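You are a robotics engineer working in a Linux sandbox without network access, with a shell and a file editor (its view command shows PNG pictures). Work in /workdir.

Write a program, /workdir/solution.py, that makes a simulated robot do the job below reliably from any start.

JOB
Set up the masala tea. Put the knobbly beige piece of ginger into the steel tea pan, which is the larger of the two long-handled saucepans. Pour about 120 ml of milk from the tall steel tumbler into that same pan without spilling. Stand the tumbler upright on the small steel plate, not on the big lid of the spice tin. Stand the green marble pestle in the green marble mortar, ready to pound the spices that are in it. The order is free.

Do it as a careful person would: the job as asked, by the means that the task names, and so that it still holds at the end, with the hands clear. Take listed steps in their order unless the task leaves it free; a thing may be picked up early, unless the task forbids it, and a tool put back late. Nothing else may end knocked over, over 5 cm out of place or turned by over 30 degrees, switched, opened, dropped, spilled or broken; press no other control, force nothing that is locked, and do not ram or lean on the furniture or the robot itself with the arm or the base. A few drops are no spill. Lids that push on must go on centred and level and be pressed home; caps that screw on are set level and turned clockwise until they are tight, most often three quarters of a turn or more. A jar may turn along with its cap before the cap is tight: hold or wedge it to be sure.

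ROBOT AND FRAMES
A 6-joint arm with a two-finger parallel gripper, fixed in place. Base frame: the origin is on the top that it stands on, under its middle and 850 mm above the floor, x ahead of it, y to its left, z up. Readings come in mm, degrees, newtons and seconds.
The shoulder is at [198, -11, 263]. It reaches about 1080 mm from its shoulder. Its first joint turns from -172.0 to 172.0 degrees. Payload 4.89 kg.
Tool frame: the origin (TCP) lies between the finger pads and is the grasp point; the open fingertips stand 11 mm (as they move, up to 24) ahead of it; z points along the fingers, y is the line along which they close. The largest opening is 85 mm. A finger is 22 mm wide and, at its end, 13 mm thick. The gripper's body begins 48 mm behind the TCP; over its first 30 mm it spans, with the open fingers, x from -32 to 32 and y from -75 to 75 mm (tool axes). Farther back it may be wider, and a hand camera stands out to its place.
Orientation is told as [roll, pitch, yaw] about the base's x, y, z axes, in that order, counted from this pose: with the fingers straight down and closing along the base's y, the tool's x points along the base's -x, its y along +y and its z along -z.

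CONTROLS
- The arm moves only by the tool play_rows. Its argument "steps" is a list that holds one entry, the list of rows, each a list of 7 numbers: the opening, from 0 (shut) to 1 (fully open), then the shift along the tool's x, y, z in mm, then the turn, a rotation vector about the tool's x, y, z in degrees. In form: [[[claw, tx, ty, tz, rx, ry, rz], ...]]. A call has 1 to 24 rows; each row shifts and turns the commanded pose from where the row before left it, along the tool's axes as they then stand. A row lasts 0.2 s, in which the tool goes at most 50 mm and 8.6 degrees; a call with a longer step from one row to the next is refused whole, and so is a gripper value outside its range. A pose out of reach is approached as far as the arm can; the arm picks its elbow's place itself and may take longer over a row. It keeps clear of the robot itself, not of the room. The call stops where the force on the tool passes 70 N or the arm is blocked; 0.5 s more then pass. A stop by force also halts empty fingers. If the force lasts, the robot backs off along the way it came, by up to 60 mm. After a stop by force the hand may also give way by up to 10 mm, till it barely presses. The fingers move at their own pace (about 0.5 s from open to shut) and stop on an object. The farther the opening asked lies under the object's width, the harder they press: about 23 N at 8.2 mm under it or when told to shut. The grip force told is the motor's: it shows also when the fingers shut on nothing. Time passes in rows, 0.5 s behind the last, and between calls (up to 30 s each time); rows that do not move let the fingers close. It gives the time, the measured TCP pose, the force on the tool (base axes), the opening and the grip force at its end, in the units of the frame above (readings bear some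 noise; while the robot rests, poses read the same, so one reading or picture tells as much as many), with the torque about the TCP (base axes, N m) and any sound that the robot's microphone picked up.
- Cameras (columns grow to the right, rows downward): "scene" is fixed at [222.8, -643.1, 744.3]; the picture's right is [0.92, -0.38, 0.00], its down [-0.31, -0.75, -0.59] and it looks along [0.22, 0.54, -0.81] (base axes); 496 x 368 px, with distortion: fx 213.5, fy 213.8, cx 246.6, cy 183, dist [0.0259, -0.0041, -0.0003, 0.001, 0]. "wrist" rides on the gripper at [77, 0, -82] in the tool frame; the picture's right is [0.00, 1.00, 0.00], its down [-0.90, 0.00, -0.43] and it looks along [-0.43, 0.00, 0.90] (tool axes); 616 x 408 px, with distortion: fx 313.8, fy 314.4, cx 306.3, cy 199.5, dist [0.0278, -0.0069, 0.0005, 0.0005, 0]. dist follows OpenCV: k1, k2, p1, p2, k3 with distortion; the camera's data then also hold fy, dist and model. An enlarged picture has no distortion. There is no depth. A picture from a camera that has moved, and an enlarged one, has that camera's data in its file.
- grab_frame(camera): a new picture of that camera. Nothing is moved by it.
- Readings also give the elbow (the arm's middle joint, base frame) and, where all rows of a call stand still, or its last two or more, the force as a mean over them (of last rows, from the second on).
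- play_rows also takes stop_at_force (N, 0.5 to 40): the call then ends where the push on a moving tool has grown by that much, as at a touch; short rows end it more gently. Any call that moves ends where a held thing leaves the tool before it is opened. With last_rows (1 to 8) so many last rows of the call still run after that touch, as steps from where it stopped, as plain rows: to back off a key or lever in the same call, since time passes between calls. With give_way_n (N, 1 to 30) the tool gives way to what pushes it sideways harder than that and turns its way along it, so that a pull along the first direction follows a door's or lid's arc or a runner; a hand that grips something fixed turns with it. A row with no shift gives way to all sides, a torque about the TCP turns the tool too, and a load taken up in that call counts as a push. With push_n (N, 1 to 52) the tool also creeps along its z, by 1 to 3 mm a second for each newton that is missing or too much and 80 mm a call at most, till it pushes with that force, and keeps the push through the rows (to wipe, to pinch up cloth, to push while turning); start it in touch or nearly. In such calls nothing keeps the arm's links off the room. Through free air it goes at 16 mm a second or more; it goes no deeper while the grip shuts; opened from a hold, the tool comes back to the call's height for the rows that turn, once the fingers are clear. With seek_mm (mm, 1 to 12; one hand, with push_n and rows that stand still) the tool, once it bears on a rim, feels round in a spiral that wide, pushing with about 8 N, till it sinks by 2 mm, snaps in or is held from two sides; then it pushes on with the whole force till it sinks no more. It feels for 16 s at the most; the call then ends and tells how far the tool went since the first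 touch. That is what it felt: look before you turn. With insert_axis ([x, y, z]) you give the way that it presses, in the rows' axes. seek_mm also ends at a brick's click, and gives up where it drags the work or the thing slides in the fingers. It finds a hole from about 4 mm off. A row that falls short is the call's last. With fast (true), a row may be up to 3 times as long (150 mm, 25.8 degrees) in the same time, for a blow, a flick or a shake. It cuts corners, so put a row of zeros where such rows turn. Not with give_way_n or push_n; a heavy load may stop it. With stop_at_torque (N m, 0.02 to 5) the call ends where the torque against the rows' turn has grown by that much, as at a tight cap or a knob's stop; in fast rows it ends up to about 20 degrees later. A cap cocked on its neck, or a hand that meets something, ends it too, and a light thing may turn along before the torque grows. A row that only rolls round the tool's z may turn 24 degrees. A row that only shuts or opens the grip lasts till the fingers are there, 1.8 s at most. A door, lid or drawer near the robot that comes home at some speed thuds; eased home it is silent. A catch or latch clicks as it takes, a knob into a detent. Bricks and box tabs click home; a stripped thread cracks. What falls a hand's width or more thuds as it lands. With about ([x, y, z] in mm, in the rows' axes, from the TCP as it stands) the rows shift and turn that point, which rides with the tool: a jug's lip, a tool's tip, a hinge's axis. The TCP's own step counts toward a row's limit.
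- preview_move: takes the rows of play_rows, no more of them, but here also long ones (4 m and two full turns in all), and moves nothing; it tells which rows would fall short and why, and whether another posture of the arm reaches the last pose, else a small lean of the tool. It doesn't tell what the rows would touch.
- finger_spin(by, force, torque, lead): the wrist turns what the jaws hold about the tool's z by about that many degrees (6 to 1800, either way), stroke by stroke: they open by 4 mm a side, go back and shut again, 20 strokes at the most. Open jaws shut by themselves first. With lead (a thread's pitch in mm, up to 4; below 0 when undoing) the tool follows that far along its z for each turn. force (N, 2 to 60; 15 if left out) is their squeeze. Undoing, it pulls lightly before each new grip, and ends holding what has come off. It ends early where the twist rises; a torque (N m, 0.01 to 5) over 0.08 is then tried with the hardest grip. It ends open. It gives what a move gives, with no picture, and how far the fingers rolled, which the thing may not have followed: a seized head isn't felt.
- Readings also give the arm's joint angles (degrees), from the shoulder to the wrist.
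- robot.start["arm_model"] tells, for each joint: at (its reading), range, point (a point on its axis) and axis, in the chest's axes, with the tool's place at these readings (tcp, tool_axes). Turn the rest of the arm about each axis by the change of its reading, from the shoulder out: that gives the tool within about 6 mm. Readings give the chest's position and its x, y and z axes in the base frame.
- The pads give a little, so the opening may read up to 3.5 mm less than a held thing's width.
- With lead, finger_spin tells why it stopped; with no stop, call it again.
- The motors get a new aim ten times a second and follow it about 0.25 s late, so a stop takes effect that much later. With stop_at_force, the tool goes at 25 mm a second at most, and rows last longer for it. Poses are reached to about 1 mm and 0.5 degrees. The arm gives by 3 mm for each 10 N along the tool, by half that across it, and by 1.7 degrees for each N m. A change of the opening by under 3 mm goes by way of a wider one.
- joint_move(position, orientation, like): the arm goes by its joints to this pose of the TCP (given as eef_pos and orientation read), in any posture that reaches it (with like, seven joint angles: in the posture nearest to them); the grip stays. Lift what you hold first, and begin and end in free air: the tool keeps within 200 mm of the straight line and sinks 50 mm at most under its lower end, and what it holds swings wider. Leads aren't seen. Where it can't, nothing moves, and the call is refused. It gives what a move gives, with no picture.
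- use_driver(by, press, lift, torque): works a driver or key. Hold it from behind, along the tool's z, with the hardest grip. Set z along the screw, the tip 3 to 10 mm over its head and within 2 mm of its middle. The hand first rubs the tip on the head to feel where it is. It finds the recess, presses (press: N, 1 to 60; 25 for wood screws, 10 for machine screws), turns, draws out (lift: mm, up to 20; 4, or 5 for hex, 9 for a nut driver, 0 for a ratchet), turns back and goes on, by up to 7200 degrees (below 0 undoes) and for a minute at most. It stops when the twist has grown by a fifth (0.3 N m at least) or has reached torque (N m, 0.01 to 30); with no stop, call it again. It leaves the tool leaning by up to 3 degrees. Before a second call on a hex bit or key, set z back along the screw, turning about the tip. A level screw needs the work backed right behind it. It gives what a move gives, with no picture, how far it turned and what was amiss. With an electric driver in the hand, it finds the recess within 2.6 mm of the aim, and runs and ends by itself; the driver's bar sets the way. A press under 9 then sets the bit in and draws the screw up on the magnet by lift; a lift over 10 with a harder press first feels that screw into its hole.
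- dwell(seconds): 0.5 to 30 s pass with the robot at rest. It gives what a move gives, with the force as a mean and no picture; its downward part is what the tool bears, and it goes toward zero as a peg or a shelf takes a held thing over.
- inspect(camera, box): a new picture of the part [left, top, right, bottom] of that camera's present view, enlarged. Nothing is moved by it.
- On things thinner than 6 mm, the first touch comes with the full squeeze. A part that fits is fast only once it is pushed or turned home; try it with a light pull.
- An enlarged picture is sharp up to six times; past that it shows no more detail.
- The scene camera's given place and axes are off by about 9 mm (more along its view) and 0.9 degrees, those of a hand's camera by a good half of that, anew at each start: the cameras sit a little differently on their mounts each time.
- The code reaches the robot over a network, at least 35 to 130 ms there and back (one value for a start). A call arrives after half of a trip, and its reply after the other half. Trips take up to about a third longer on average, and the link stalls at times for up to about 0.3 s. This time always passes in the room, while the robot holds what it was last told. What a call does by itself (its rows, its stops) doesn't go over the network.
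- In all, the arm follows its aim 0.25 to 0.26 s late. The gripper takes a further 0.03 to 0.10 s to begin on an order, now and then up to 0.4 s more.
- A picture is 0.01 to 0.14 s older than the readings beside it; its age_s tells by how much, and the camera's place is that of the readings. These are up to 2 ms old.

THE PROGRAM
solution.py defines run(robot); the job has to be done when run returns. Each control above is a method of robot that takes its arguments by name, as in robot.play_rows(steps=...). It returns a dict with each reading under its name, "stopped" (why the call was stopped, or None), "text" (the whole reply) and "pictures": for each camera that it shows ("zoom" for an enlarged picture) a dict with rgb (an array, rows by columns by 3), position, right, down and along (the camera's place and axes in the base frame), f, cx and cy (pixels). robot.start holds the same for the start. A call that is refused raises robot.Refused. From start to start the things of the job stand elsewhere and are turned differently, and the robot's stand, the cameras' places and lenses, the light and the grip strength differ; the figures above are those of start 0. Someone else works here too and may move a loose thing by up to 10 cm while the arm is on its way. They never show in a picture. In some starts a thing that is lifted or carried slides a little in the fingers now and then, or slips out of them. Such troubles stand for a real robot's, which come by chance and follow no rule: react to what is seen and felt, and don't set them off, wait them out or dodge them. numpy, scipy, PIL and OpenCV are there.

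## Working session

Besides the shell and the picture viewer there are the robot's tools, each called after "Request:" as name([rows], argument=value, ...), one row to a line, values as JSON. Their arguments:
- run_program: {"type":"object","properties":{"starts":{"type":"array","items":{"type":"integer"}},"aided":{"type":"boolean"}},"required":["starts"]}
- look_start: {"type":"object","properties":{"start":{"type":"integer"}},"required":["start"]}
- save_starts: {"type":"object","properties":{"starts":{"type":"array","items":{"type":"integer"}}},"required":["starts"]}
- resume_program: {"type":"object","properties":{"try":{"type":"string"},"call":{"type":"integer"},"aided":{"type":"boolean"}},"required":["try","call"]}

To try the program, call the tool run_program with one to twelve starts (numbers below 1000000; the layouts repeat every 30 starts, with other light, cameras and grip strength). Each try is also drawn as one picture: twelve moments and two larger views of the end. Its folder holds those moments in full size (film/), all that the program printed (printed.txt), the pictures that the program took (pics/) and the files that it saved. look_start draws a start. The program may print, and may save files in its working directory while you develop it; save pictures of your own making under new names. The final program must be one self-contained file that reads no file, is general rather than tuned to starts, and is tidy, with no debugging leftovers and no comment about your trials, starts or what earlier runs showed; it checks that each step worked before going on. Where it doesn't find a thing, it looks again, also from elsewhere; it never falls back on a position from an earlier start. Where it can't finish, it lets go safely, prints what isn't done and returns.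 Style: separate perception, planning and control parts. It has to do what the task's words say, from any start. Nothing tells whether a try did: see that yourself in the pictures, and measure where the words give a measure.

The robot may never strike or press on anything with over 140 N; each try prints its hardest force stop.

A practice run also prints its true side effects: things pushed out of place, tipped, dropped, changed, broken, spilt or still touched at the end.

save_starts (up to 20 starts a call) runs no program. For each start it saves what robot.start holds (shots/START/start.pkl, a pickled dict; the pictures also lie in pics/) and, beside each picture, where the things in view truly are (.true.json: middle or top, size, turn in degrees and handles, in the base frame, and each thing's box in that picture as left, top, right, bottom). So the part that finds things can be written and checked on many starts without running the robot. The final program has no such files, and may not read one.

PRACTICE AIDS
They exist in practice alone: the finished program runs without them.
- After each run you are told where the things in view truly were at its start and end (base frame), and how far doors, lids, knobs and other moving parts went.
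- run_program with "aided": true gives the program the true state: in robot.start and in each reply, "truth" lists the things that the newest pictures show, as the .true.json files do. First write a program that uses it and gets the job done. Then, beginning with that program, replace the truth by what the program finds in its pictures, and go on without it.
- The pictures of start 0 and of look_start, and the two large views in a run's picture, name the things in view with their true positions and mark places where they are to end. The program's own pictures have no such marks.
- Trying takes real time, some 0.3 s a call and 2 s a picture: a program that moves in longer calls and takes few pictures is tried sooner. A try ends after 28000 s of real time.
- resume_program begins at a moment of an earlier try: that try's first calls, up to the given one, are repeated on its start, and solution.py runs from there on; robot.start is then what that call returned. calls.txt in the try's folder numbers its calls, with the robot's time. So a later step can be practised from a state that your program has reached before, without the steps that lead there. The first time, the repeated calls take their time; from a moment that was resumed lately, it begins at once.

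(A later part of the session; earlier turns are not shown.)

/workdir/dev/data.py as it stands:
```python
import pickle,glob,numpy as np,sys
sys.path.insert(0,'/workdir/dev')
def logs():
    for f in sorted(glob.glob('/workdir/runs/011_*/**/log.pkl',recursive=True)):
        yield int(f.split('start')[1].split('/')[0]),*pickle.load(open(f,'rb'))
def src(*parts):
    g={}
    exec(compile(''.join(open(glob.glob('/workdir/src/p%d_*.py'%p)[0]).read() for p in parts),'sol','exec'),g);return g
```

```bash
cd /workdir && sed -n 1,330p src/p1_see.py
```

```text
# ======================================================================================
# Perception: calibrated pictures, and finding the things in them
# ======================================================================================

Piece = namedtuple("Piece", "centre axis")              # the pestle's axis runs from head to knob
Hold = namedtuple("Hold", "name foot axis")             # a held thing, in the tool frame
Fit = namedtuple("Fit", "centre axis support")


class Counter(namedtuple("Counter", "along inward front")):
    """The worktop: its two directions, and how far inward its front edge is."""

    @property
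    def wall(self):
        return self.front + WORKTOP_DEPTH

    def point(self, u, v, z=0.0):
        return u * self.along + v * self.inward + z * UP

    def holds(self, points, border=0.0):
        depth = points @ self.inward
        return (depth > self.front + border) & (depth < self.wall - border)


class View:
    """A picture with its camera's geometry.

    mount corrects the camera's given place (shift, then turn, in the hand's axes), and
    neutral is the colour that grey things have in this camera.
    """

    def __init__(self, picture, hand_axes=np.eye(3), mount=np.zeros(6), neutral=None):
        self.picture, self.hand_axes = picture, hand_axes
        self.focal = np.array([picture["f"], picture.get("fy", picture["f"])])
        self.middle = np.array([picture["cx"], picture["cy"]])
        self.dist = np.array(picture.get("dist", np.zeros(5)), float)
        self.rgb = np.asarray(picture["rgb"], np.float32) + 6
        self.size = np.array(self.rgb.shape[1::-1])
        self.light = np.log(self.rgb.mean(-1))
        self.neutral = self.dark_tint() if neutral is None else neutral
        self.remount(mount)

    def remount(self, mount):
        axes = np.array([self.picture[k] for k in ("right", "down", "along")], float)
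        self.eye = self.picture["position"] + self.hand_axes @ mount[:3]
        self.axes = axes @ turn(self.hand_axes @ mount[3:]).T
        return self

    def dark_tint(self):
        """The colour of the darker parts of the picture, which are mostly the grey worktop."""
        low, high = np.percentile(self.light, (12, 40))
        pixels = self.rgb[(self.light >= low) & (self.light <= high)]
        return np.median(pixels / pixels.mean(1, keepdims=True), axis=0)

    def colours(self):
        """The white-balanced picture, and its log ratios of red to green and green to blue."""
        rgb = cv2.GaussianBlur(self.rgb / self.neutral.astype(np.float32), (0, 0), 0.7)
        return rgb, np.log(rgb[..., 0] / rgb[..., 1]), np.log(rgb[..., 1] / rgb[..., 2])

    def project(self, points):
        local = (points - self.eye) @ self.axes.T
        depth = np.maximum(local[..., 2], 1e-3)
        x, y = np.clip(local[..., 0] / depth, -2, 2), np.clip(local[..., 1] / depth, -2, 2)
        k1, k2, p1, p2 = self.dist[:4]
        r2 = x * x + y * y
        gain = 1 + k1 * r2 + k2 * r2 * r2
        return np.stack([x * gain + 2 * p1 * x * y + p2 * (r2 + 2 * x * x),
                         y * gain + 2 * p2 * x * y + p1 * (r2 + 2 * y * y)], -1) * self.focal + self.middle

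    def inside(self, pixels, border=2):
        return ((pixels >= border) & (pixels <= self.size - 1 - border)).all(-1)

    def shows(self, point, border=20):
        return bool(self.inside(self.project(point), border))

    def rays(self, pixels):
        flat = ((np.asarray(pixels, float) - self.middle) / self.focal).reshape(-1, 1, 2)
        flat = cv2.undistortPoints(flat, np.eye(3), self.dist).reshape(-1, 2)
        return unit(np.column_stack([flat, np.ones(len(flat))]) @ self.axes)

    def on_level(self, pixels, z):
        """Where these pixels' rays meet the height z."""
        rays = self.rays(pixels)
        return self.eye + rays * (z - self.eye[2]) / np.minimum(rays[:, 2:], -1e-3)

    def sample(self, image, pixels):
        pixels = pixels.astype(np.float32)
        return cv2.remap(image.astype(np.float32), pixels[..., 0], pixels[..., 1], cv2.INTER_LINEAR,
                         borderMode=cv2.BORDER_REPLICATE)

    def outline(self, centre, radius, bottom, top):
        """The mask of the pixels that an upright cylinder covers."""
        mask = np.zeros(self.light.shape, np.uint8)
        points = np.vstack([circle(at_height(centre, z), UP, radius, 32)[0] for z in (bottom, top)])
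        points = points[(points - self.eye) @ self.axes[2] > 10]
        if len(points) > 2:
            cv2.fillConvexPoly(mask, cv2.convexHull(self.project(points).round().astype(np.int32)), 1)
        return mask > 0


def level_grid(low, high, step, z):
    x, y = np.meshgrid(np.arange(low[0], high[0], step), np.arange(low[1], high[1], step))
    return np.stack([x, y, np.full(x.shape, float(z))], -1)


def blobs(mask, least):
    """The pixels (column, row) of each connected patch of at least that size."""
    _, labels, stats, _ = cv2.connectedComponentsWithStats(mask.astype(np.uint8))
    return [np.argwhere(labels == i)[:, ::-1].astype(float)
            for i in np.flatnonzero(stats[1:, cv2.CC_STAT_AREA] >= least) + 1]


def spread(points):
    """The middle of level points, the compass direction of their long side, and both extents."""
    middle = points.mean(0)
    variances, directions = np.linalg.eigh(np.cov(points[:, :2].T))
    return middle, bearing(directions[:, 1]), np.sqrt(12 * np.maximum(variances[::-1], 0))


def marble_green(view):
    """How much greener than grey each pixel is, in light or shade; zero for other hues."""
    rgb, _, yellow = view.colours()
    return np.where((yellow > -0.06) & (yellow < 0.24), (rgb[..., 1] - rgb[..., 0]) / (rgb[..., 1] + 30), 0)


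def find_marble(view):
    """The rough place of the green marble things within the arm's reach, or None."""
    best, best_area = None, 1200.0
    for pixels in blobs(marble_green(view) > 0.085, 12):
        points = view.on_level(pixels, 35.0)
        middle, _, extent = spread(points)
        area = extent.prod()
        if 250 < np.hypot(*middle[:2]) < 1100 and middle[0] > 0 and extent[0] < 260 and area > best_area:
            best, best_area = middle, area
    return best


def find_counter(views):
    """The worktop, from its long straight front edge against the reddish floor; or None."""
    grid = level_grid((100, -1000), (1200, 900), 3, 0)
    points, normals = [], []
    for view in views:
        pixels = view.project(grid)
        floor = (view.sample(view.colours()[1], pixels) > 0.15).astype(np.float32)
        dy, dx = np.gradient(cv2.GaussianBlur(floor, (0, 0), 1.2))
        edge = view.inside(pixels, 8) & (np.hypot(dx, dy) > 0.24)
        points.append(grid[edge])
        normals.append(-heading(np.degrees(np.arctan2(dy[edge], dx[edge]))))
    points, normals = np.vstack(points), np.vstack(normals)
    on_edge = np.zeros(len(points), bool)
    for inward in heading(np.arange(0.0, 360.0, 1.0)):
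        facing, depth = normals @ inward > 0.95, points @ inward
        counts, depths = np.histogram(depth[facing], np.arange(-1000, 0, 5))
        near = facing & (np.abs(depth - depths[np.argmax(np.convolve(counts, [1, 1, 1], "same"))] - 2.5) < 12)
        if near.sum() > on_edge.sum():
            on_edge = near
    if on_edge.sum() < 200:
        return None
    middle, direction, _ = spread(points[on_edge])
    along = heading(direction) * np.sign(cosd(direction))
    inward = np.cross(UP, along) * -np.sign(middle @ np.cross(UP, along))
    return Counter(along, inward, middle @ inward)


def edge_field(view, grid):
    """Edge directions on a level grid, as complex numbers of doubled angle and up to unit size."""
    pixels = view.project(grid)
    light = cv2.GaussianBlur(view.sample(view.light, pixels), (0, 0), 0.6)
    dy, dx = np.gradient(light)
    slope = dx + 1j * dy
    seen = view.inside(pixels)
    return seen * slope ** 2 / (np.abs(slope) ** 2 + 0.035 ** 2), seen


def ring_scores(view, kind, grid, step):
    """For each grid point, how well this kind of rim fits round it."""
    radius = RIMS[kind].radius
    field, seen = edge_field(view, grid)
    span = np.arange(-int(radius / step) - 3, int(radius / step) + 4) * step
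    offset = span[None] + 1j * span[:, None]
    ring = np.exp(-0.5 * ((np.abs(offset) - radius) / 1.0) ** 2)
    ring /= ring.sum()
    share = signal.fftconvolve(seen.astype(np.float32), ring, "same")
    score = signal.fftconvolve(field, ring * np.exp(-2j * np.angle(offset)), "same").real
    score /= np.maximum(share, 0.7)
    if kind == "mortar":
        band = (np.abs(np.abs(offset) - radius - 6) < 4).astype(np.float32)
        green = view.sample(view.colours()[1], view.project(grid)) < -0.07
        green = signal.fftconvolve(green * seen, band / band.sum(), "same") / np.maximum(share, 0.7)
        score = np.minimum(1.0, green + 0.1) * (score + green) / 2
    return score


def search_rim(views, kind, grid, step, allowed):
    """The three best allowed places on the grid for this kind of rim, as far as any fit."""
    scores = np.sort([ndimage.maximum_filter(ring_scores(view, kind, grid, step), 7)
                      for view in views], axis=0)
    score = allowed * ndimage.gaussian_filter(scores[-2:].mean(0), 2.0)
    places = []
    while len(places) < 3 and score.max() > 0.33:
        places.append(grid[np.unravel_index(np.argmax(score), score.shape)])
        score[np.linalg.norm(grid - places[-1], axis=-1) < 20] = 0
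    return places


def fit_rim(view, kind, centre, axis=UP, reach=8.0, loose=False):
    """Fits a rim to the edges near its expected outline: sliding level, or in any way if loose."""
    radius, sign = RIMS[kind].radius, 1.0 if kind == "mortar" else -1.0
    light = cv2.GaussianBlur(view.light, (0, 0), 0.6)
    _, outward = circle(centre, axis, radius, 96)
    scale = view.focal[0] / np.linalg.norm(centre - view.eye)
    tilts = outward[[0, 24]]

    def ring(p):
        if loose:
            return centre + p[:3] + radius * outward @ turn(p[3:] @ tilts).T
        return centre + [p[0], p[1], 0] + (radius + p[2]) * outward

    p = np.zeros(5 if loose else 3)
    for width in (reach, reach / 2, max(reach / 4, 1.5), 1.5):
        pixels = view.project(ring(p))
        normals = unit(np.roll(pixels, -1, 0) - np.roll(pixels, 1, 0) + 1e-9)[:, ::-1] * [1, -1]
        normals *= np.sign(((pixels - pixels.mean(0)) * normals).sum())
        span = max(width * scale, 2.0)
        offsets = np.linspace(-span, span, int(span * 4) + 1)
        lines = pixels[:, None] + offsets[:, None] * normals[:, None]
        slope = sign * (view.sample(light, lines + 0.7 * normals[:, None])
                        - view.sample(light, lines - 0.7 * normals[:, None]))
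        best = np.argmax(slope * (1 - 0.3 * (offsets / span) ** 2), axis=1)
        seen = view.inside(pixels, 3)
        used = seen & (slope[np.arange(len(best)), best] > 0.05)
        if used.sum() < 20:
            return Fit(centre, axis, 0.0)
        edges = lines[np.arange(len(best)), best]

        def misses(q):
            return ((view.project(ring(q)) - edges) * normals).sum(1)[used]

        p = optimize.least_squares(lambda q: np.append(misses(q), 0 if loose else 2 * scale * q[2]),
                                   p, loss="cauchy", f_scale=max(span / 5, 0.5)).x
    support = (np.abs(misses(p)) < max(0.9, 0.5 * scale)).sum() / max(seen.sum(), 64)
    if loose:
        return Fit(centre + p[:3], turn(p[3:] @ tilts) @ axis, support)
    return Fit(centre + [p[0], p[1], 0], axis, support if abs(p[2]) < min(1.5 + 0.03 * radius, 3.2) else 0.0)


def evidence(fits):
    """How much the (view, fit) pairs of one rim speak for it."""
    return sum(fit.support ** 3 for _, fit in fits)


def calibrate(sightings, mount):
    """The hand camera's mount error that makes all sightings of each rim agree on one place.

    A sighting is (view, label of the rim's stay at one place, its height, its middle's pixel).
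    """
    labels = sorted({s[1] for s in sightings})
    which = np.array([labels.index(s[1]) for s in sightings])

    def places(mount):
        return np.array([view.remount(mount).on_level(pixel, z)[0, :2]
                         for view, _, z, pixel in sightings])

    first = places(mount)
    noise = np.array([0.2 + (view.eye[2] - z) / 1200 for view, _, z, _ in sightings])[:, None]

    def misses(p):
        errors = (places(p[:6]) - p[6:].reshape(-1, 2)[which]) / noise
        return np.concatenate([errors.ravel(), p[:6] / [6, 6, 6, 0.6, 0.6, 0.6]])

    p = np.concatenate([mount] + [np.median(first[which == i], 0) for i in range(len(labels))])
    for scale in (8.0, 2.0):
        p = optimize.least_squares(misses, p, loss="cauchy", f_scale=scale, ftol=1e-4).x
    return p[:6]


def find_handle(views, pan):
    """The compass direction of the pan's handle: the spoke with an edge along both its sides."""
    grid = level_grid(pan[:2] - 240, pan[:2] + 240, 2.0, 212.0)
    directions = np.arange(-180.0, 180.0, 1.0)
    along, across = np.meshgrid(np.arange(90.0, 215.0, 4.0), np.arange(-14.0, 15.0, 2.0))
    spokes = (pan + along[..., None] * heading(directions)[:, None, None]
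              + across[..., None] * heading(directions + 90)[:, None, None])
    cells = np.round((spokes - grid[0, 0]) / 2.0).astype(int)
    total = np.zeros(len(directions))
    for view in views:
        field = edge_field(view, grid)[0][cells[..., 1], cells[..., 0]]
        lines = -(field * np.exp(-2j * np.radians(directions))[:, None, None]).real.mean(2)
        total += np.minimum(lines[:, :5].max(1), lines[:, -5:].max(1))
    return directions[np.argmax(ndimage.gaussian_filter1d(total, 1.5, mode="wrap"))]


def ginger_patches(view, hidden=False):
    """The pixels of each beige patch."""
    rgb, red, yellow = view.colours()
    mask = (yellow > 0.22) & (yellow - red > 0.13) & (red > 0.02) & (red < 0.22)
    mask &= (rgb[..., 1] - rgb[..., 2] > 11) & ~np.asarray(hidden)
    return blobs(cv2.morphologyEx(mask.astype(np.uint8), cv2.MORPH_CLOSE, np.ones((3, 3))), 25)


def find_ginger(view, floor, hidden=False):
    """All patches of the ginger's colour and size, taken to lie on a surface at that height."""
    found = []
    for pixels in ginger_patches(view, hidden):
        if view.inside(pixels).all():
            middle, direction, extent = spread(view.on_level(pixels, floor + GINGER_HEIGHT / 2))
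            if 16 < extent[0] < 38 and 11 < extent[1] < 29:
                found.append(Piece(middle, heading(direction)))
    return found


def pestle_cover(view, rays, pestle):
    """For each ray, how far the pestle covers it, from 0 to 1."""
    eye = view.eye - pestle.centre
    along = rays @ pestle.axis
    nearest = (along * (eye @ pestle.axis) - rays @ eye) / np.maximum(1 - along ** 2, 1e-3)
    ends = np.sort([(s * PESTLE_HALF * pestle.axis - eye) @ rays.T for s in (-1, 1)], axis=0)
    depth = np.clip(nearest, *ends)[:, None] + np.linspace(-14, 14, 9)
    s = eye @ pestle.axis + depth * along[:, None]
    out = np.sqrt(np.maximum(eye @ eye + 2 * depth * (rays @ eye)[:, None] + depth ** 2 - s ** 2, 0))
    gap = np.maximum(out - np.interp(s, *PESTLE_PROFILE.T), np.abs(s) - PESTLE_HALF).min(1)
    return 0.5 - 0.5 * np.tanh(gap / max(0.6, np.linalg.norm(eye) / view.focal[0]))


def fit_pestle(view, model, starts, hidden):
    """Fits the outline of model(parameters) to the green pixels, from the best of these starts.

    Gives the pestle, and the share of its outline's area by which the picture disagrees.
    """
    guesses = [model(np.array(start, float)) for start in starts]
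```

```bash
cd /workdir && sed -n 330,621p src/p1_see.py; cat dev/ed.py; cat dev/sm.sh; cat dev/build.sh
```

```text
    guesses = [model(np.array(start, float)) for start in starts]
    region = np.zeros(view.light.shape, np.uint8)
    scale = view.focal[0] / np.linalg.norm(guesses[0].centre - view.eye)
    for guess in guesses:
        ends = view.project(guess.centre + np.outer([-1, 1], PESTLE_HALF * guess.axis)).round()
        cv2.line(region, *(tuple(int(v) for v in end) for end in ends), 1, int(56 * scale) + 1)
    stride = max(1, int(round(scale * 0.9)))
    rows, columns = np.nonzero(((region > 0) & ~hidden)[::stride, ::stride])
    green = marble_green(view)[::stride, ::stride][rows, columns]
    if (green > 0.07).sum() < 30:
        return guesses[0], 1.0
    green = np.clip(green / np.percentile(green[green > 0.07], 75) * 3.0 - 1.05, 0, 1)
    rays = view.rays(np.column_stack([columns, rows]) * stride)
    fits = []
    for start in np.array(starts, float):
        fit = optimize.least_squares(lambda q: pestle_cover(view, rays, model(start + q)) - green,
                                     np.full(len(start), 0.01), max_nfev=25, ftol=1e-4)
        fits.append((2 * fit.cost, tuple(start + fit.x)))
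    cost, best = min(fits)
    pestle = model(np.array(best))
    return pestle, cost / max(pestle_cover(view, rays, pestle).sum(), 1.0)


def mortar_outline(view, mortar):
    if mortar is None:
        return np.zeros(view.light.shape, bool)
    return (view.outline(mortar, MORTAR_RADIUS + 2, 22, RIMS["mortar"].height)
            | view.outline(mortar, MORTAR_RADIUS - 10, 0, 22))


def find_loose_pestle(view, mortar):
    """The pestle where it lies or stands on the worktop, and its misfit."""
    hidden = mortar_outline(view, mortar)
    mask = (marble_green(view) > 0.08) & ~hidden
    found = [(None, 1.0)]
    for pixels in blobs(cv2.morphologyEx(mask.astype(np.uint8), cv2.MORPH_CLOSE, np.ones((3, 3))), 120):
        middle, direction, extent = spread(view.on_level(pixels, PESTLE_RADIUS))
        if extent[0] > 150 or not 12 < extent[1] < 55 or not view.inside(pixels).all():
            continue
        if extent[0] > 55:
            found.append(fit_pestle(view, lambda q: Piece(at_height(q, PESTLE_RADIUS), heading(q[2])),
                                    [(*middle[:2], direction), (*middle[:2], direction + 180)], hidden))
        if found[-1][1] > 0.1 and (mortar is None or apart(middle, mortar) > MORTAR_RADIUS + 40):
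            found.append(fit_pestle(view, lambda q: Piece(at_height(q, PESTLE_HALF), UP),
                                    [view.on_level(pixels, 60.0).mean(0)[:2]], hidden))
    return min(found, key=lambda f: f[1])


def outline_contrast(view, image, centres, axes):
    """For each supposed pestle, how much higher the image is on it than just beside it."""
    centres, axes = centres[:, None], axes[:, None]
    ray = unit(centres - view.eye)
    side, facing = unit(np.cross(axes, ray)), (axes * ray).sum(-1, keepdims=True)
    along, angles = np.linspace(-38, 42, 15)[:, None], np.linspace(-75, 75, 9)[:, None]
    spine, radius = centres + along * axes, np.interp(along, *PESTLE_PROFILE.T)
    across, beyond = side * sind(angles), unit(axes - facing * ray) * cosd(angles)
    knob = centres + 43 * axes + 15 * across + 7.5 * np.sqrt(1 + 3 * facing ** 2) * beyond

    def step(points, outward):
        inner, outer = (view.sample(image, view.project(points + d * outward)) for d in (-2.2, 2.2))
        return (inner - outer).sum(1)

    length = np.sqrt(1 - facing.ravel() ** 2)
    flanks = step(spine + radius * side, side) + step(spine - radius * side, -side)
    contrast = (length * flanks + step(knob, across + beyond)) / (length * 2 * len(along) + 2 * len(angles))
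    return contrast * view.sample(image, view.project(spine)).mean(1)


def green_as_mortar(view, mortar):
    """How nearly each pixel is as green as the mortar's top; its inside is duller."""
    rgb = view.colours()[0]
    green = rgb[..., 1] - rgb[..., 0]
    top = np.median(view.sample(green, view.project(circle(mortar, UP, MORTAR_TOP_RADIUS, 24)[0][None])))
    return np.clip(1.2 * green / max(top, 3.0), 0, 1)


def find_pestle_in_mortar(views, mortar):
    """The pestle standing or leaning head down in the mortar, and its misfit."""
    tilt, offset, height = PESTLE_LEANING
    upright = level_grid(mortar[:2] - 15, mortar[:2] + 16, 1.5, MORTAR_FLOOR + PESTLE_HALF + 1).reshape(-1, 3)
    way, ahead, aside = np.reshape(np.meshgrid(np.arange(0, 360, 2), [-3, 0, 3], np.linspace(-3, 3, 5)), (3, -1, 1))
    toward = heading(way.ravel())
    leaning = at_height(mortar, height) + (offset + ahead) * toward + aside * np.cross(UP, toward)
    centres = np.vstack([upright, leaning])
    axes = np.vstack([np.tile(UP, (len(upright), 1)), UP * cosd(tilt) + toward * sind(tilt)])
    contrast = np.mean([outline_contrast(view, green_as_mortar(view, mortar), centres, axes) for view in views], 0)
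    best = np.argmax(contrast)
    return Piece(centres[best], axes[best]), 0.024 / max(contrast[best], 0.024)


def find_pods(view, mortar):
    """The compass direction of the cardamom pods in the mortar: the most yellow-green part of its floor."""
    floor = at_height(mortar, MORTAR_FLOOR + 3)
    grid = level_grid(floor[:2] - 22, floor[:2] + 22, 0.5, floor[2])
    red, green, blue = np.moveaxis(view.sample(view.colours()[0], view.project(grid)), -1, 0)
    lime = (green - blue - 2 * np.maximum(red - green, 0)) * (np.linalg.norm(grid - floor, axis=-1) < 22)
    return bearing(grid[lime >= np.percentile(lime, 95)].mean(0) - floor)


def find_held_tumbler(view, frame):
    """How the tumbler sits in the hand, however it has slid or swung; and the share of its rim that fits."""
    place, axes = frame
    radius, height = RIMS["tumbler"]
    pitch, above, ahead = np.reshape(np.meshgrid(np.arange(48.0, 100.0, 3.0), np.arange(-12.0, 76.0, 1.5),
                                                 np.arange(-2.0, 25.0, 1.5)), (3, -1, 1))
    ups = axes[:, 0] * sind(pitch) - axes[:, 2] * cosd(pitch)
    forwards = np.cross(ups, axes[:, 1])
    centres = place + above * ups + ahead * forwards
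    angles = np.arange(0.0, 360.0, 12.0)[:, None]
    outward = forwards[:, None] * cosd(angles) + axes[:, 1] * sind(angles)
    light = cv2.GaussianBlur(view.light, (0, 0), 1.5)
    inner, outer = (view.project(centres[:, None] + r * outward) for r in (radius - 1.2, radius + 1.6))
    steps = np.clip(view.sample(light, inner) - view.sample(light, outer), -0.25, 0.25)
    scores = (steps * view.inside(outer)).mean(1)
    fits = [fit_rim(view, "tumbler", centres[i], ups[i], reach=3.0, loose=True) for i in np.argsort(-scores)[:4]]
    best = max(fits, key=lambda fit: fit.support)
    axis = unit(axes.T @ best.axis * [1, 0, 1])
    return Hold("tumbler", (axes.T @ (best.centre - place) - height * axis) * [1, 0, 1], axis), best.support


class MilkGauge:
    """The amounts of milk, from all weighings of the empty hand and of the held tumbler."""

    def __init__(self):
        self.empty, self.held, self.full = [], [], None

    def begin_pour(self):
        self.full = np.mean(self.held) if self.full is None else self.full
        self.held = []

    @property
    def left(self):
        return (np.mean(self.held) - np.mean(self.empty) - TUMBLER_WEIGHT) / MILK_N_PER_ML

    @property
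    def poured(self):
        return 0.0 if self.full is None else (self.full - np.mean(self.held)) / MILK_N_PER_ML


class Kitchen:
    """What the pictures have shown: the hand camera's calibration, and where the things are."""

    def __init__(self):
        self.mount, self.neutral = np.zeros(6), None
        self.sightings, self.stays = [], dict.fromkeys(RIMS, 0)
        self.counter = self.burner = self.handle = None
        self.burner_is_sure = False
        self.things = {}

    def place(self, name):
        return self.things[name].centre if name in self.things else None

    def view(self, picture, hand_axes):
        return View(picture, hand_axes, self.mount, self.neutral)

    def stove_point(self, u, v):
        return at_height(self.burner, 0) + self.counter.point(u, v)

    def on_stove(self, point):
        if self.burner is None:
            return False
        offset = point - self.stove_point(*STOVE_MIDDLE)
        return (abs(offset @ self.counter.along) < STOVE_HALF[0] - 5
                and abs(offset @ self.counter.inward) < STOVE_HALF[1] - 10)

    def read_counter(self, views):
        self.neutral = np.median([view.dark_tint() for view in views], axis=0)
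        for view in views:
            view.neutral = self.neutral
        self.counter = find_counter(views) or self.counter

    def read_survey(self, views):
        """Finds all things anew from pictures that cover the worktop."""
        if not self.sightings:              # a first pass, to calibrate the camera roughly
            self.read_rims(views)
            self.sightings = []
        self.read_rims(views)
        if self.burner is None:
            self.counter = find_counter(views) or self.counter
        if "pan" in self.things:
            self.handle = heading(find_handle(views, self.place("pan")))
            self.burner = self.burner if self.burner_is_sure else self.place("pan")
        self.search(views, "pestle")
        self.search(views, "ginger")

    def read_rims(self, views):
        """Finds each round thing where it was, or else wherever it fits clearly better."""
        known, self.things = self.things, {}
        seen = {}
        for kind in RIMS:
            fits = self.rim_fits(views, kind, known[kind].centre) if kind in known else []
            if evidence(fits) < 1.2:
                rival = self.rim_search(views, kind, self.counter.point(650, self.counter.front + 330), 620)
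                fits = rival if evidence(rival) > 1.3 * evidence(fits) else fits
            if fits:
                seen[kind] = fits
                self.things[kind] = Piece(np.median([fit.centre for _, fit in fits], axis=0), UP)
        self.note_rims(seen)
        for view in views:
            view.remount(self.mount)

    def rim_fits(self, views, kind, guess, reach=12.0):
        fits = [(view, fit_rim(view, kind, guess, reach=reach)) for view in views if view.shows(guess, 8)]
        return [(view, fit) for view, fit in fits if fit.support > 0.55]

    def rim_search(self, views, kind, middle, span):
        """The fits of the best candidate within span of the middle that is none of the other things."""
        step = 2.0
        grid = level_grid(middle[:2] - span, middle[:2] + span, step, RIMS[kind].height)
        allowed = self.counter.holds(grid, -30) & (np.abs(grid[..., :2] - [20, 0]) > [140, 200]).any(-1)
        for other in set(RIMS) & set(self.things) - {kind}:
            if {kind, other} != {"tumbler", "plate"}:
                allowed &= (np.linalg.norm(grid[..., :2] - self.place(other)[:2], axis=-1)
                            > RIMS[other].radius + 0.6 * RIMS[kind].radius)
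        candidates = [self.rim_fits(views, kind, place) for place in search_rim(views, kind, grid, step, allowed)]
        return max(candidates, key=evidence, default=[])

    def note_rims(self, seen):
        """Takes in new fits of rims: refines the calibration with them, then sets the places."""
        pixels = {kind: [view.project(fit.centre) for view, fit in fits] for kind, fits in seen.items()}
        if len(self.sightings) < 36:
            for kind in set(seen) & {"mortar", "pan", "tumbler", "plate"}:
                self.stays[kind] += len(seen[kind]) > 1 or apart(seen[kind][0][1].centre, self.place(kind)) > 6
                self.sightings += [(view, (kind, self.stays[kind]), fit.centre[2], pixel)
                                   for (view, fit), pixel in zip(seen[kind], pixels[kind]) if fit.support > 0.75]
            if self.sightings:
                self.mount = calibrate(self.sightings, self.mount)
        for kind, fits in seen.items():
            places = [view.remount(self.mount).on_level(pixel, fit.centre[2])[0]
                      for (view, fit), pixel in zip(fits, pixels[kind])]
            self.things[kind] = Piece(np.median(places, axis=0), UP)

    def ginger_candidates(self, view):
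        """The ginger-like pieces on the worktop or the stove, outside the vessels."""
        hidden = mortar_outline(view, self.place("mortar"))
        for kind in {"tin", "cup", "pan"} & set(self.things):
            hidden |= view.outline(self.place(kind), RIMS[kind].radius + 4,
                                   PAN_FLOOR if kind == "pan" else 0, RIMS[kind].height)
        found = [piece for floor in (0.0, STOVE_TOP) for piece in find_ginger(view, floor, hidden)
                 if self.on_stove(piece.centre) == (floor > 0)]
        return [piece for piece in found
                if self.counter.holds(piece.centre, -25) and 220 < np.hypot(*piece.centre[:2]) < 1130]

    def pestle_candidate(self, views):
        """The pestle's best fit in these pictures and its misfit: on the worktop, or else in the mortar."""
        mortar = self.place("mortar")
        found = [find_loose_pestle(view, mortar) for view in views]
        if mortar is not None and all(misfit > 0.12 for _, misfit in found):
            free = [view for view, fit in self.rim_fits(views, "mortar", mortar) if fit.support > 0.65]
            found += [find_pestle_in_mortar(free, mortar)] if free else []
        return min(found, key=lambda f: f[1])

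    def search(self, views, name):
        """Takes the best candidate in these pictures as the thing's place, if there is one."""
        if name == "pestle":
            pestle, misfit = self.pestle_candidate(views)
            if misfit < 0.25:
                self.things[name] = pestle
        elif name == "ginger":
            found = [piece for view in views for piece in self.ginger_candidates(view)]
            if found:
                self.things[name] = max(found, key=lambda a: sum(apart(a.centre, b.centre) < 12 for b in found))
        else:
            fits = self.rim_search(views, name, self.place(name), 240)
            if fits:
                self.things[name] = Piece(fits[-1][1].centre, UP)

    def confirm(self, view, name):
        """Whether the picture shows the thing where it is expected; if so, its place is refined."""
        expected = self.things[name]
        if name in RIMS:
            fits = self.rim_fits([view], name, expected.centre, 8.0)
            if fits:
                self.note_rims({name: fits})
                if name == "pan" and not self.burner_is_sure:
                    self.burner, self.burner_is_sure = self.place("pan"), True
            return bool(fits)
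        if name == "ginger":
            found = self.ginger_candidates(view)
        else:
            pestle, misfit = self.pestle_candidate([view])
            found = [pestle] if misfit < 0.16 and angle_between(pestle.axis, expected.axis) < 6 else []
        found = [piece for piece in found if np.linalg.norm(piece.centre - expected.centre) < 8]
        if found:
            from_above = angle_between(unit(view.eye - expected.centre), UP) < 12
            self.things[name] = found[0] if name == "pestle" or from_above else Piece(found[0].centre, expected.axis)
        return bool(found)

    def ginger_is_in_pan(self, view):
        pan = self.place("pan")
        return any(apart(piece.centre, pan) < RIMS["pan"].radius for piece in find_ginger(view, PAN_FLOOR))

class F:
    def __init__(s,n): s.p='/workdir/src/'+{0:'p0_head',1:'p1_see',2:'p2_plan',3:'p3_control',4:'p4_job'}[n]+'.py' if isinstance(n,int) else n;s.s=open(s.p).read()
    def cut(s,a,b,new): i=s.s.index(a);s.s=s.s[:i]+new+s.s[s.s.index(b,i):]
    def rep(s,a,b):
        assert a in s.s,a
        s.s=s.s.replace(a,b)
    def __enter__(s): return s
    def __exit__(s,t,*a):
        if t is None: open(s.p,'w').write(s.s)
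for d in runs/$1_start*; do echo "== $d $(grep -v '^calls' $d/printed.txt)"; grep -E "TROUBLE|pour_once|STOP|SOUND|REFUSED|ginger_in_pan|on_plate|pestle_stands|clear_floor|find_pods|plan_shove" $d/dbg.txt | cut -c1-170 | sed 's/^\[[0-9]*\] //' | tr '\n' '|' ; echo; done
cd /workdir; cat src/p0_head.py src/p1_see.py src/p2_plan.py src/p3_control.py src/p4_job.py > solution.py
[ "$1" = final ] || cat dev/debug.py >> solution.py
python3 -c "exec(open('/workdir/solution.py').read())"
```

```bash
cd /workdir && cat dev/t_plan.py; cat dev/t_st.py; cat dev/debug.py
```

```text
import sys,json,time;sys.path.insert(0,'/workdir/dev')
from data import *
globals().update(src(0,1,2))
np.set_printoptions(precision=0,suppress=True,linewidth=200)
def kitchen(i):
    T={x['name']:x for x in json.load(open(f'/workdir/shots/{i}/pics/000_scene.true.json'))['things']}
    k=Kitchen();p=T['steel tea pan'];b=np.array(p['centre'])-78*heading(p['yaw']);d=0. if b[1]>0 else -45.
    k.counter=Counter(heading(d),heading(d+90),-150);k.burner=at_height(b,209);k.handle=heading(p['yaw'])
    k.things['pan']=Piece(k.burner,UP)
    for n,m in(('tumbler','tall steel tumbler'),('plate','small steel plate'),('mortar','marble mortar')): k.things[n]=Piece(at_height(T[m]['centre'],RIMS[n].height),UP)
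    k.things['ginger']=Piece(at_height(T['ginger piece']['centre'],7),heading(T['ginger piece']['yaw']))
    k.things['pestle']=Piece(at_height(T['marble pestle']['centre'],15.4),heading(T['marble pestle']['yaw']))
    k.things['cup']=Piece(k.stove_point(-440,-30)+30.5*UP,UP);k.things['tin']=Piece(k.stove_point(-510,185)+57*UP,UP)
    return k
def hold_of(name,pose,foot,axis):
    A=pose_axes(pose);return Hold(name,A.T@(foot-pose[:3]),A.T@axis)
def choose(room,start,opts,shape,rr=None,rs=None):
    return next(ways_to(rr or room,start,rank(room,opts,shape),shape if rs is None else rs),None)
def sim(k,say=print):
    st=dict(pose=make_pose((161,-408,438),180,0));out=[]
    def go(tag,opts,shape,without=(),held=(),rs=None):
        r=choose(Room(k,without+held),st['pose'],opts,shape,Room(k,held),rs)
        if r is None: out.append(f'{tag} FAIL');return None
        path,route=r;J=solve_arm(path)[0]
        out.append(f"{tag} z{path[-1,2]:.0f} y{wrap(path[-1,3]):.0f} p{path[-1,4]:.0f} g{Room(k,without+held).clearance(path,shape).min():.0f}/{Room(k,held).clearance(route,shape if rs is None else rs).min():.0f} e{J[:,2].min():.0f}"+(f' z{path[-1,2]:.0f}' if tag=='rel' else ''))
        st['pose']=path[0];return path
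    def look(n,hold=None,w=85):
        r=choose(Room(k,(hold.name,) if hold else ()),st['pose'],view_options(Room(k,(n,)),k.place(n),250 if hold is None else 300,st['pose'][3],hold=hold),hand_shape(w,hold))
        if r is None: out.append('look %s FAIL'%n)
        else: st['pose']=r[0][0]
    def shove(n,gr,w):
        R=Room(k,(n,));th=k.things[n]
        if rank(R,gr(th,True),hand_shape(w),ROOM_TO_GRASP): return
        P=plan_shove(R,k.counter,n,th,hand_shape(w));r=next(ways_to(Room(k),st['pose'],P,hand_shape(w)),None)
        if r is None: out.append(n+' noshove');return
        p=r[0];way=at_height(p[-2]-p[4],0);k.things[n]=Piece(th.centre+way-(n=='ginger')*16*unit(way),th.axis);st['pose']=p[-1]
        out.append(f"SHOVE {n} p{p[4,4]:.0f} d{np.linalg.norm(way):.0f} a{wrap(bearing(way)-bearing(th.axis)):.0f} g{R.clearance(p,hand_shape(w)).min():.0f}")
    look('pan');look('ginger');shove('ginger',ginger_grasps,46)
    p=go('gin',ginger_grasps(k.things['ginger']),hand_shape(46),('ginger',))
    if p is not None:
        h=hold_of('ginger',p[-1],k.place('ginger'),UP);st['pose']=p[0]
        go('rel',ginger_releases(k.place('pan'),h),hand_shape(36,h),(),('ginger',));del k.things['ginger']
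    look('tumbler')
    p=go('tum',tumbler_grasps(k.things['tumbler']),hand_shape(85),('tumbler',))
    if p is not None:
        h=hold_of('tumbler',p[-1],at_height(k.place('tumbler'),0),UP);st['pose']=shifted(p[-1],40*UP);del k.things['tumbler']
        q=go('pour',pour_options(h,k.place('pan'),74),hand_shape(71,h))
        if q is not None: out[-1]+=' a%.0f'%((q[-1,:3]+pose_axes(q[-1])@lip_of(h)-k.place('pan'))@heading(q[1,3]))
        look('plate',h,71)
        q=go('plate',stand_options(h,at_height(k.place('plate'),2),45),hand_shape(85),rs=hand_shape(72,h))
        if q is not None: st['pose']=q[-1]
        k.things['tumbler']=Piece(at_height(k.place('plate'),106),UP)
    look('pestle');shove('pestle',pestle_grasps,39);pe=k.things['pestle']
    p=go('pes',pestle_grasps(pe),hand_shape(39),('pestle',))
    if p is not None:
        out[-1]+=' s%.0f'%((p[-1,:3]-pe.centre)@pe.axis);h=hold_of('pestle',p[-1],pe.centre-50.5*pe.axis,pe.axis);del k.things['pestle'];look('mortar',h,30)
        go('mor',bed_options(h,k.place('mortar'),37.*len(out)+k.place('mortar')[0]),hand_shape(44),rs=hand_shape(30,h))
    return out
def jolt(k,rng):
    n=rng.choice(['ginger','tumbler','plate','mortar','pestle']);R={'ginger':15,'tumbler':42,'plate':60,'mortar':54,'pestle':52}[n]
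    for _ in range(100):
        c=k.place(n)+rng.uniform(40,100)*heading(rng.uniform(0,360))
        if Room(k,(n,)).distance(at_height(c,8))>R+8 and k.counter.holds(c,R*.6):
            k.things[n]=Piece(c,turn([0,0,rng.uniform(-30,30)])@k.things[n].axis);return n
if __name__=='__main__':
  rng=np.random.default_rng(int(sys.argv[1]))
  for i in range(30):
    t=time.time();k=kitchen(i);n=jolt(k,rng) if int(sys.argv[1]) else '';o=' | '.join(sim(k))
    if 'FAIL' in o or 'noshove' in o or (not n and ('SHOVE' in o or i in(0,28) or len(sys.argv)>2)): print(i,n,o,round(time.time()-t))
import sys,pickle;sys.path.insert(0,'/workdir/dev')
from data import *
globals().update(src(0,1,2,3))
np.set_printoptions(precision=0,suppress=True,linewidth=200)
class R: pass
for i in [190,191,196,208,*range(300,316)]:
    r=R();r.start=pickle.load(open(f'/workdir/shots/{i}/start.pkl','rb'));a=Arm(r)
    m=find_marble(View(r.start["pictures"]["scene"]));print(i,a.pose,np.array(r.start["joint angles"]),np.array(r.start["pictures"]["scene"]["position"]),m)


# ---- development only
import pickle as _pk, time as _time
np.set_printoptions(precision=1, suppress=True, linewidth=200)
_LOG=[];_S={'calls':0}
def _p(*a):
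    with open('dbg.txt','a') as f: print(*a,file=f)
def _fmt(r):
    if isinstance(r,Hold): return f'hold foot{r.foot} up{upright_pitch(r):.1f}'
    if isinstance(r,Piece): return f'{r.centre} az{bearing(r.axis):.0f} el{np.degrees(np.arcsin(np.clip(r.axis[2],-1,1))):.0f}'
    if isinstance(r,tuple): return ' '.join(_fmt(x) for x in r)
    if isinstance(r,float): return f'{r:.2f}'
    return str(r)
def _wrap(cls,name,show):
    f=getattr(cls,name) if isinstance(cls,type) else cls[name]
    def g(*a,**k):
        try: r=f(*a,**k)
        except Trouble as e:
            if not getattr(e,'told',0): e.told=1;_p(f'[{_S["calls"]}] TROUBLE in',name,e,_S['cook'].arm.pose,_S['cook'].arm.width,str(_S.get('stop'))[:150])
            raise
        t=show(a,r) if show else None
        if t: _p(f'[{_S["calls"]}]',name,t)
        return r
    setattr(cls,name,g) if isinstance(cls,type) else cls.__setitem__(name,g)
_wrap(Cook,'survey',lambda a,r:f"dir{bearing(a[0].kitchen.counter.along):.1f} {a[0].kitchen.counter[2]:.0f} h{bearing(a[0].kitchen.handle) if a[0].kitchen.handle is not None else 0:.0f} "+'; '.join(f'{k} {v.centre[:2]}'+(f' {bearing(v.axis):.0f}' if k=='pestle' else '') for k,v in a[0].kitchen.things.items()))
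_wrap(Kitchen,'confirm',lambda a,r:f'{a[2]} {r} {_fmt(a[0].things[a[2]])} pic{len(_LOG)-1}')
for _n in('find_held_tumbler','find_pestle_in_mortar'): _wrap(globals(),_n,lambda a,r:_fmt(r)+f' pic{len(_LOG)-1} w{_S["cook"].arm.width}')
_wrap(Cook,'take',lambda a,r:f'{a[1]} {a[0].taken_from[1][-1]} w{a[0].arm.width} {_fmt(a[0].hold)}')
_wrap(Cook,'pour_once',lambda a,r:f'extra {a[1]:.1f} poured {a[0].milk.poured:.0f} left {a[0].milk.left:.0f}')
_wrap(Cook,'touch_down',lambda a,r:f'{_fmt(r)} {a[0].foot()[:2]}')
for _n in('ginger_in_pan','tumbler_on_plate','pestle_stands','bed_pestle','stand_tumbler','rub'): _wrap(Cook,_n,lambda a,r:_fmt(r))
for _n in('snap','go','move','locate','arrive','check_grip','reach_in','shove_free','add_ginger','pour_milk','park_tumbler','stand_pestle'): _wrap(Cook,_n,None)
_wrap(globals(),'find_pods',lambda a,r:f'{r:.0f}')
_wrap(Cook,'clear_floor',lambda a,r:f'yaw {a[2]:.0f} {_fmt(r)}')
_wrap(Arm,'reaches',lambda a,r:None if r else f'NO {a[1][-1]}')
_wrap(Arm,'weigh',lambda a,r:f'{r/MILK_N_PER_ML:.1f} {a[0].pose[3:]}')
_wrap(globals(),'plan_shove',lambda a,r:f'{a[2]} {len(r)} '+(f'{r[0][4]} {r[0][-2]}' if r else ''))
_ta=Arm.take_aim
def _ta2(self,axes):
    if not self.reading.get('stopped') and not _S.get('last_stop') and (self.miss(self.aim)>[2.5,1]).any(): _p(f'[{_S["calls"]}] miss',self.miss(self.aim),self.pose)
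    _ta(self,axes)
Arm.take_aim=_ta2
_snap=Cook.view
def _snap2(self):
    v=_snap(self);k=self.kitchen;_LOG.append(dict(pic=v.picture,frame=self.arm.frame,mount=k.mount.copy(),neutral=k.neutral,things={n:tuple(t) for n,t in k.things.items()},hold=self.hold and tuple(self.hold),call=_S['calls'],counter=k.counter and tuple(k.counter),burner=k.burner,handle=k.handle,width=self.arm.width));return v
Cook.view=_snap2
_init=Cook.__init__
def _init2(self,robot): _init(self,robot);_S['cook']=self
Cook.__init__=_init2
class _Counted:
    def __init__(s,r): s.r=r;s.start=r.start;s.Refused=r.Refused
    def __getattr__(s,n):
        def f(**k):
            _S['calls']+=1
            try: o=getattr(s.r,n)(**k)
            except s.Refused as e: _p('REFUSED',n,e);raise
            if n=='dwell' and k['seconds']>20: _p('   dwell',np.array(o['mean force'])/MILK_N_PER_ML)
            if n=='play_rows': _S['last_stop']=o.get('stopped')
            if o.get('stopped'):
                _S['stop']=o['stopped']
                if 'stop_at_force' not in k: _p(f'[{_S["calls"]}] STOP',o['text'][:300])
            if n!='preview_move' and any(w in o['text'] for w in('thud','click','crack')): _p(f'[{_S["calls"]}] SOUND',o['text'][-160:])
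            return o
        return f
_run=run
def run(robot):
    t=_time.process_time()
    try: _run(_Counted(robot))
    finally:
        _pk.dump(_LOG,open('log.pkl','wb'));print('calls',_S['calls'],'pics',len(_LOG),'cpu',round(_time.process_time()-t),'t',_S['cook'].arm.reading.get('t'))
```

```bash
cd /workdir && sed -n 1,60p runs/031_start201/dbg.txt | cut -c1-220; cat runs/031_start201/printed.txt
```

```text
[26] survey dir-44.8 -146 h136 mortar [ 346.  -423.1]; pan [ 793.7 -479.5]; tin [553.6  17.3]; tumbler [ 269.9 -287.8]; plate [ 352.8 -146.3]; cup [ 447.  -238.7]; pestle [ 527.6 -477.8] -88; ginger [ 604.2 -385.7]
[31] confirm pan True [ 792.9 -479.5  209. ] az0 el90 pic6
[34] miss [4.7 0.2] [ 569.3 -376.   141.8   -9.3   25.4]
[36] confirm ginger True [ 604.2 -385.1    7. ] az77 el0 pic7
[40] miss [3.9 0.2] [ 567.9 -370.6  202.3   83.1    1.7]
[42] miss [2.6 0.2] [ 583.8 -376.5   96.   152.3  -15.9]
[44] confirm ginger True [ 601.9 -384.7    7. ] az77 el0 pic8
[52] take ginger [ 598.8 -383.    27.   152.2  -16. ] w25.5 hold foot[ 1.4 -0.2 20. ] up73.4
[54] STOP t: 95.0
eef_pos: [641.7, -402.6, 268.1]
orientation: [0.0, -5.4, -75.2]
wrist_force: [0.4, 0.6, -0.5]
ft_torque: [0.03, 0.0, 0.0]
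width: 0.1
gripper_force: 25.0
joint angles: [-44.6, 29.4, 0.0, 80.4, 114.4, 92.7, 30.4]
elbow: [213.8, -140.3, 632.2]
joints allow a turn about the tool's z of: [140.0, 
[54] SOUND xes: [[1.0, 0.0, 0.0], [0.0, 1.0, 0.0], [0.0, 0.0, 1.0]]
heard: thud
stopped in row 17: the held thing left the tool; the commanded pose is now the measured one
[55] SOUND , 92.8, 30.4]
elbow: [212.9, -142.6, 631.2]
chest position: [-0.1, 0.0, 262.8]
chest axes: [[1.0, 0.0, 0.0], [0.0, 1.0, 0.0], [0.0, 0.0, 1.0]]
heard: thud, thud
[55] TROUBLE in check_grip the ginger is not in the hand [ 641.8 -402.3  268.6  104.9   -5.4] 0.1 stopped in row 17: the held thing left the tool; the commanded pose is now the measured one
[75] survey dir-44.8 -146 h136 mortar [ 346.  -422.6]; pan [ 793.5 -479.2]; tin [552.5  16.8]; tumbler [ 269.7 -287.7]; plate [ 352.5 -146.7]; cup [ 446.3 -238.7]; pestle [ 527.6 -477.6] -88
[79] confirm pan True [ 792.9 -479.6  209. ] az0 el90 pic13
[87] ginger_in_pan False
[91] confirm pan True [ 793.  -479.5  209. ] az0 el90 pic16
[91] TROUBLE in locate the ginger is not seen [ 764.  -497.9  341.7   31.    25.4] 85.3 stopped in row 17: the held thing left the tool; the commanded pose is now the measured one
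[112] survey dir-44.8 -146 h135 mortar [ 345.7 -422.9]; pan [ 792.6 -479.5]; tin [552.6  16.4]; tumbler [ 269.8 -287.6]; plate [ 352.6 -146.7]; cup [ 446.4 -238.9]; pestle [ 527.7 -477.7] -88
[116] confirm pan True [ 792.8 -479.8  209. ] az0 el90 pic21
[124] miss [3.3 0.4] [ 665.4 -460.   277.4   -9.4   55.7]
[126] ginger_in_pan False
[130] confirm pan True [ 792.7 -479.6  209. ] az0 el90 pic24
[130] TROUBLE in locate the ginger is not seen [ 759.8 -475.2  342.3   -9.6   25.5] 85.3 stopped in row 17: the held thing left the tool; the commanded pose is now the measured one
[135] miss [3.1 0.4] [ 672.8 -356.3  433.5   82.9   25.9]
[141] miss [2.7 0.5] [ 385.4 -496.8  451.8   85.3   25.9]
[152] miss [2.8 0.4] [ 540.5 -607.5  426.1   10.4   47.8]
[154] survey dir-44.8 -146 h135 mortar [ 346.4 -422.5]; pan [ 793.5 -479.3]; tin [552.8  16.3]; tumbler [ 270.1 -287.9]; plate [ 353.1 -147.1]; cup [ 446.5 -238.8]; pestle [ 527.7 -477.1] -89
[158] confirm pan True [ 792.7 -479.4  209. ] az0 el90 pic29
[167] ginger_in_pan False
[171] confirm pan True [ 792.7 -479.5  209. ] az0 el90 pic32
[171] TROUBLE in locate the ginger is not seen [ 762.4 -495.8  342.6   30.5   25.4] 85.3 stopped in row 17: the held thing left the tool; the commanded pose is now the measured one
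[181] miss [2.9 0.4] [ 347.2 -468.9  451.2   55.3   25.7]
[194] survey dir-44.8 -146 h135 mortar [ 346.  -422.9]; pan [ 793.3 -479.7]; tin [552.8  16.3]; tumbler [ 269.7 -287.9]; plate [ 352.7 -147. ]; cup [ 446.3 -239. ]; pestle [ 527.9 -477.5] -89
[197] miss [2.6 0.5] [ 758.5 -477.4  342.7    0.3   25.6]
[199] confirm pan True [ 792.8 -479.8  209. ] az0 el90 pic37
[207] ginger_in_pan False
[212] confirm pan True [ 792.7 -479.6  209. ] az0 el90 pic40
[212] TROUBLE in locate the ginger is not seen [ 758.2 -480.9  343.3    0.4   25.6] 85.3 stopped in row 17: the held thing left the tool; the commanded pose is now the measured one
[234] survey dir-44.8 -146 h135 mortar [ 345.8 -422.8]; pan [ 792.8 -479.6]; tin [552.5  16. ]; tumbler [ 269.7 -287.8]; plate [ 352.5 -147. ]; cup [ 446.3 -239.2]; pestle [ 527.9 -477.7] -88
[237] miss [2.8 0.3] [ 759.6 -467.1  339.4  -19.5   25.5]
[239] confirm pan True [ 792.8 -479.7  209. ] az0 el90 pic45
[249] ginger_in_pan False
[253] confirm pan True [ 792.7 -479.6  209. ] az0 el90 pic48
[253] TROUBLE in locate the ginger is not seen [ 758.2 -479.2  343.     0.9   25.7] 85.3 stopped in row 17: the held thing left the tool; the commanded pose is now the measured one
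[277] survey dir-44.8 -146 h135 mortar [ 346.2 -422.7]; pan [ 793.5 -479.3]; tin [552.5  16.4]; tumbler [ 269.9 -287.8]; plate [ 352.8 -147. ]; cup [ 446.1 -238.7]; pestle [ 527.9 -477.9] -89
Not done: putting the ginger into the pan, as the ginger is not seen.
calls 569 pics 93 cpu 87 t 1607.1
```

```bash
cd /workdir && grep -l "ginger is not in the hand" runs/*/dbg.txt; echo; grep -H -E "take ginger|ginger is not in the hand" runs/0{1[5-9],2,3}*/dbg.txt | sed 's/runs.//; s/.dbg.txt//' | cut -c1-190; echo; grep -H "pestle is not in the hand" runs/*/dbg.txt | cut -c1-200
```

```text
runs/013_start61/dbg.txt
runs/013_start65/dbg.txt
runs/013_start72/dbg.txt
runs/031_start201/dbg.txt

016_start92:[47] take ginger [ 491.7 -608.8   24.9  120.     0. ] w20.5 hold foot[-0.3 -0.5 17.7] up90.1
016_start93:[49] take ginger [ 634.9 -692.6   26.2 -173.3   -8. ] w15.7 hold foot[ 1.2 -0.3 18.9] up82.3
016_start94:[46] take ginger [598.4 -47.4  24.9 103.    0. ] w20.8 hold foot[ 0.5  0.1 17.7] up89.9
016_start95:[65] take ginger [ 604.4 -714.9   24.9  232.7    0. ] w19.9 hold foot[ 0.5 -0.  18.3] up-90.1
018_start120:[47] take ginger [ 543.8 -736.2   24.9 -160.5    0. ] w20.5 hold foot[ 0.2 -0.3 17.8] up90.1
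018_start121:[84] take ginger [ 552.3 -702.8   24.9 -174.4    0. ] w20.4 hold foot[ 0.7  0.3 17.2] up90.0
018_start122:[85] take ginger [ 491.3 -608.    24.9  119.7    0. ] w20.5 hold foot[ 1.1  0.2 17.5] up90.0
018_start123:[47] take ginger [ 635.2 -691.9   26.2 -175.7   -8. ] w20.3 hold foot[ 1.  -0.7 17.9] up82.2
018_start141:[53] take ginger [ 600.2 -384.7   27.   152.5  -16. ] w25.8 hold foot[ 2.9 -0.1 20.4] up73.3
018_start148:[46] take ginger [ 495.5 -642.9   24.9  108.5    0. ] w20.1 hold foot[-0.  -0.6 17.6] up90.2
024_start151:[70] take ginger [ 541.7 -705.4   24.9 -151.5    0. ] w19.8 hold foot[ 0.7 -0.1 17.4] up90.1
024_start152:[48] take ginger [ 491.7 -608.5   24.9  119.5    0. ] w20.3 hold foot[ 0.  -0.  17.8] up90.0
024_start154:[46] take ginger [598.8 -46.4  24.9 102.7   0. ] w20.6 hold foot[-0.4 -0.5 17.9] up90.3
024_start155:[65] take ginger [ 606.5 -716.2   24.9  227.6    0. ] w20.3 hold foot[-0.  -0.4 18.4] up-89.9
024_start157:[50] take ginger [ 463.  -644.9   24.9  255.2    0. ] w20.6 hold foot[-0.7 -0.1 18.2] up-90.0
030_start180:[48] take ginger [ 544.1 -736.8   24.9 -161.3    0. ] w20.2 hold foot[-0.5 -0.2 17.6] up90.0
030_start181:[72] take ginger [ 544.2 -703.8   24.9 -164.2    0. ] w20.5 hold foot[-0.6  0.1 18.1] up90.2
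030_start182:[49] take ginger [ 491.  -609.9   24.9  119.7    0. ] w20.0 hold foot[-0.5 -0.3 16.8] up90.2
030_start187:[47] take ginger [ 463.3 -643.6   24.9  255.8    0. ] w20.5 hold foot[-0.5  0.6 17.3] up-89.8
030_start189:[48] take ginger [ 468.4 -397.4   24.9  171.7    0. ] w20.3 hold foot[-0.4  0.  18.4] up89.9
030_start192:[70] take ginger [961.9 -59.1  24.9 299.5   0. ] w20.4 hold foot[ 0.2 -0.4 18.4] up-89.9
031_start183:[46] take ginger [ 636.  -693.1   26.2 -176.4   -8. ] w20.6 hold foot[ 0.9 -0.1 19.2] up81.8
031_start184:[52] take ginger [598.2 -46.7  24.9 103.5   0. ] w20.6 hold foot[-0.8 -0.4 17.4] up89.9
031_start185:[63] take ginger [ 601.9 -714.6   24.9  235.3    0. ] w20.4 hold foot[-0.3  0.3 18. ] up-90.0
031_start186:[47] take ginger [ 663.    60.8   24.9 -159.     0. ] w20.3 hold foot[ 0.3 -0.1 17.5] up90.1
031_start188:[48] take ginger [ 475.2 -649.2   24.9  106.1    0. ] w20.1 hold foot[ 0.2  0.5 17.7] up90.2
031_start193:[47] take ginger [ 610.  -768.5   27.   121.   -16. ] w26.7 hold foot[ 1.5  0.1 19.7] up-167.2
031_start194:[46] take ginger [ 545.2 -724.3   24.9  311.6    0. ] w19.6 hold foot[ 0.6  0.3 17.5] up-90.3
031_start201:[52] take ginger [ 598.8 -383.    27.   152.2  -16. ] w25.5 hold foot[ 1.4 -0.2 20. ] up73.4
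031_start201:[55] TROUBLE in check_grip the ginger is not in the hand [ 641.8 -402.3  268.6  104.9   -5.4] 0.1 stopped in row 17: the held thing left the tool; the commanded pose is now the 
```

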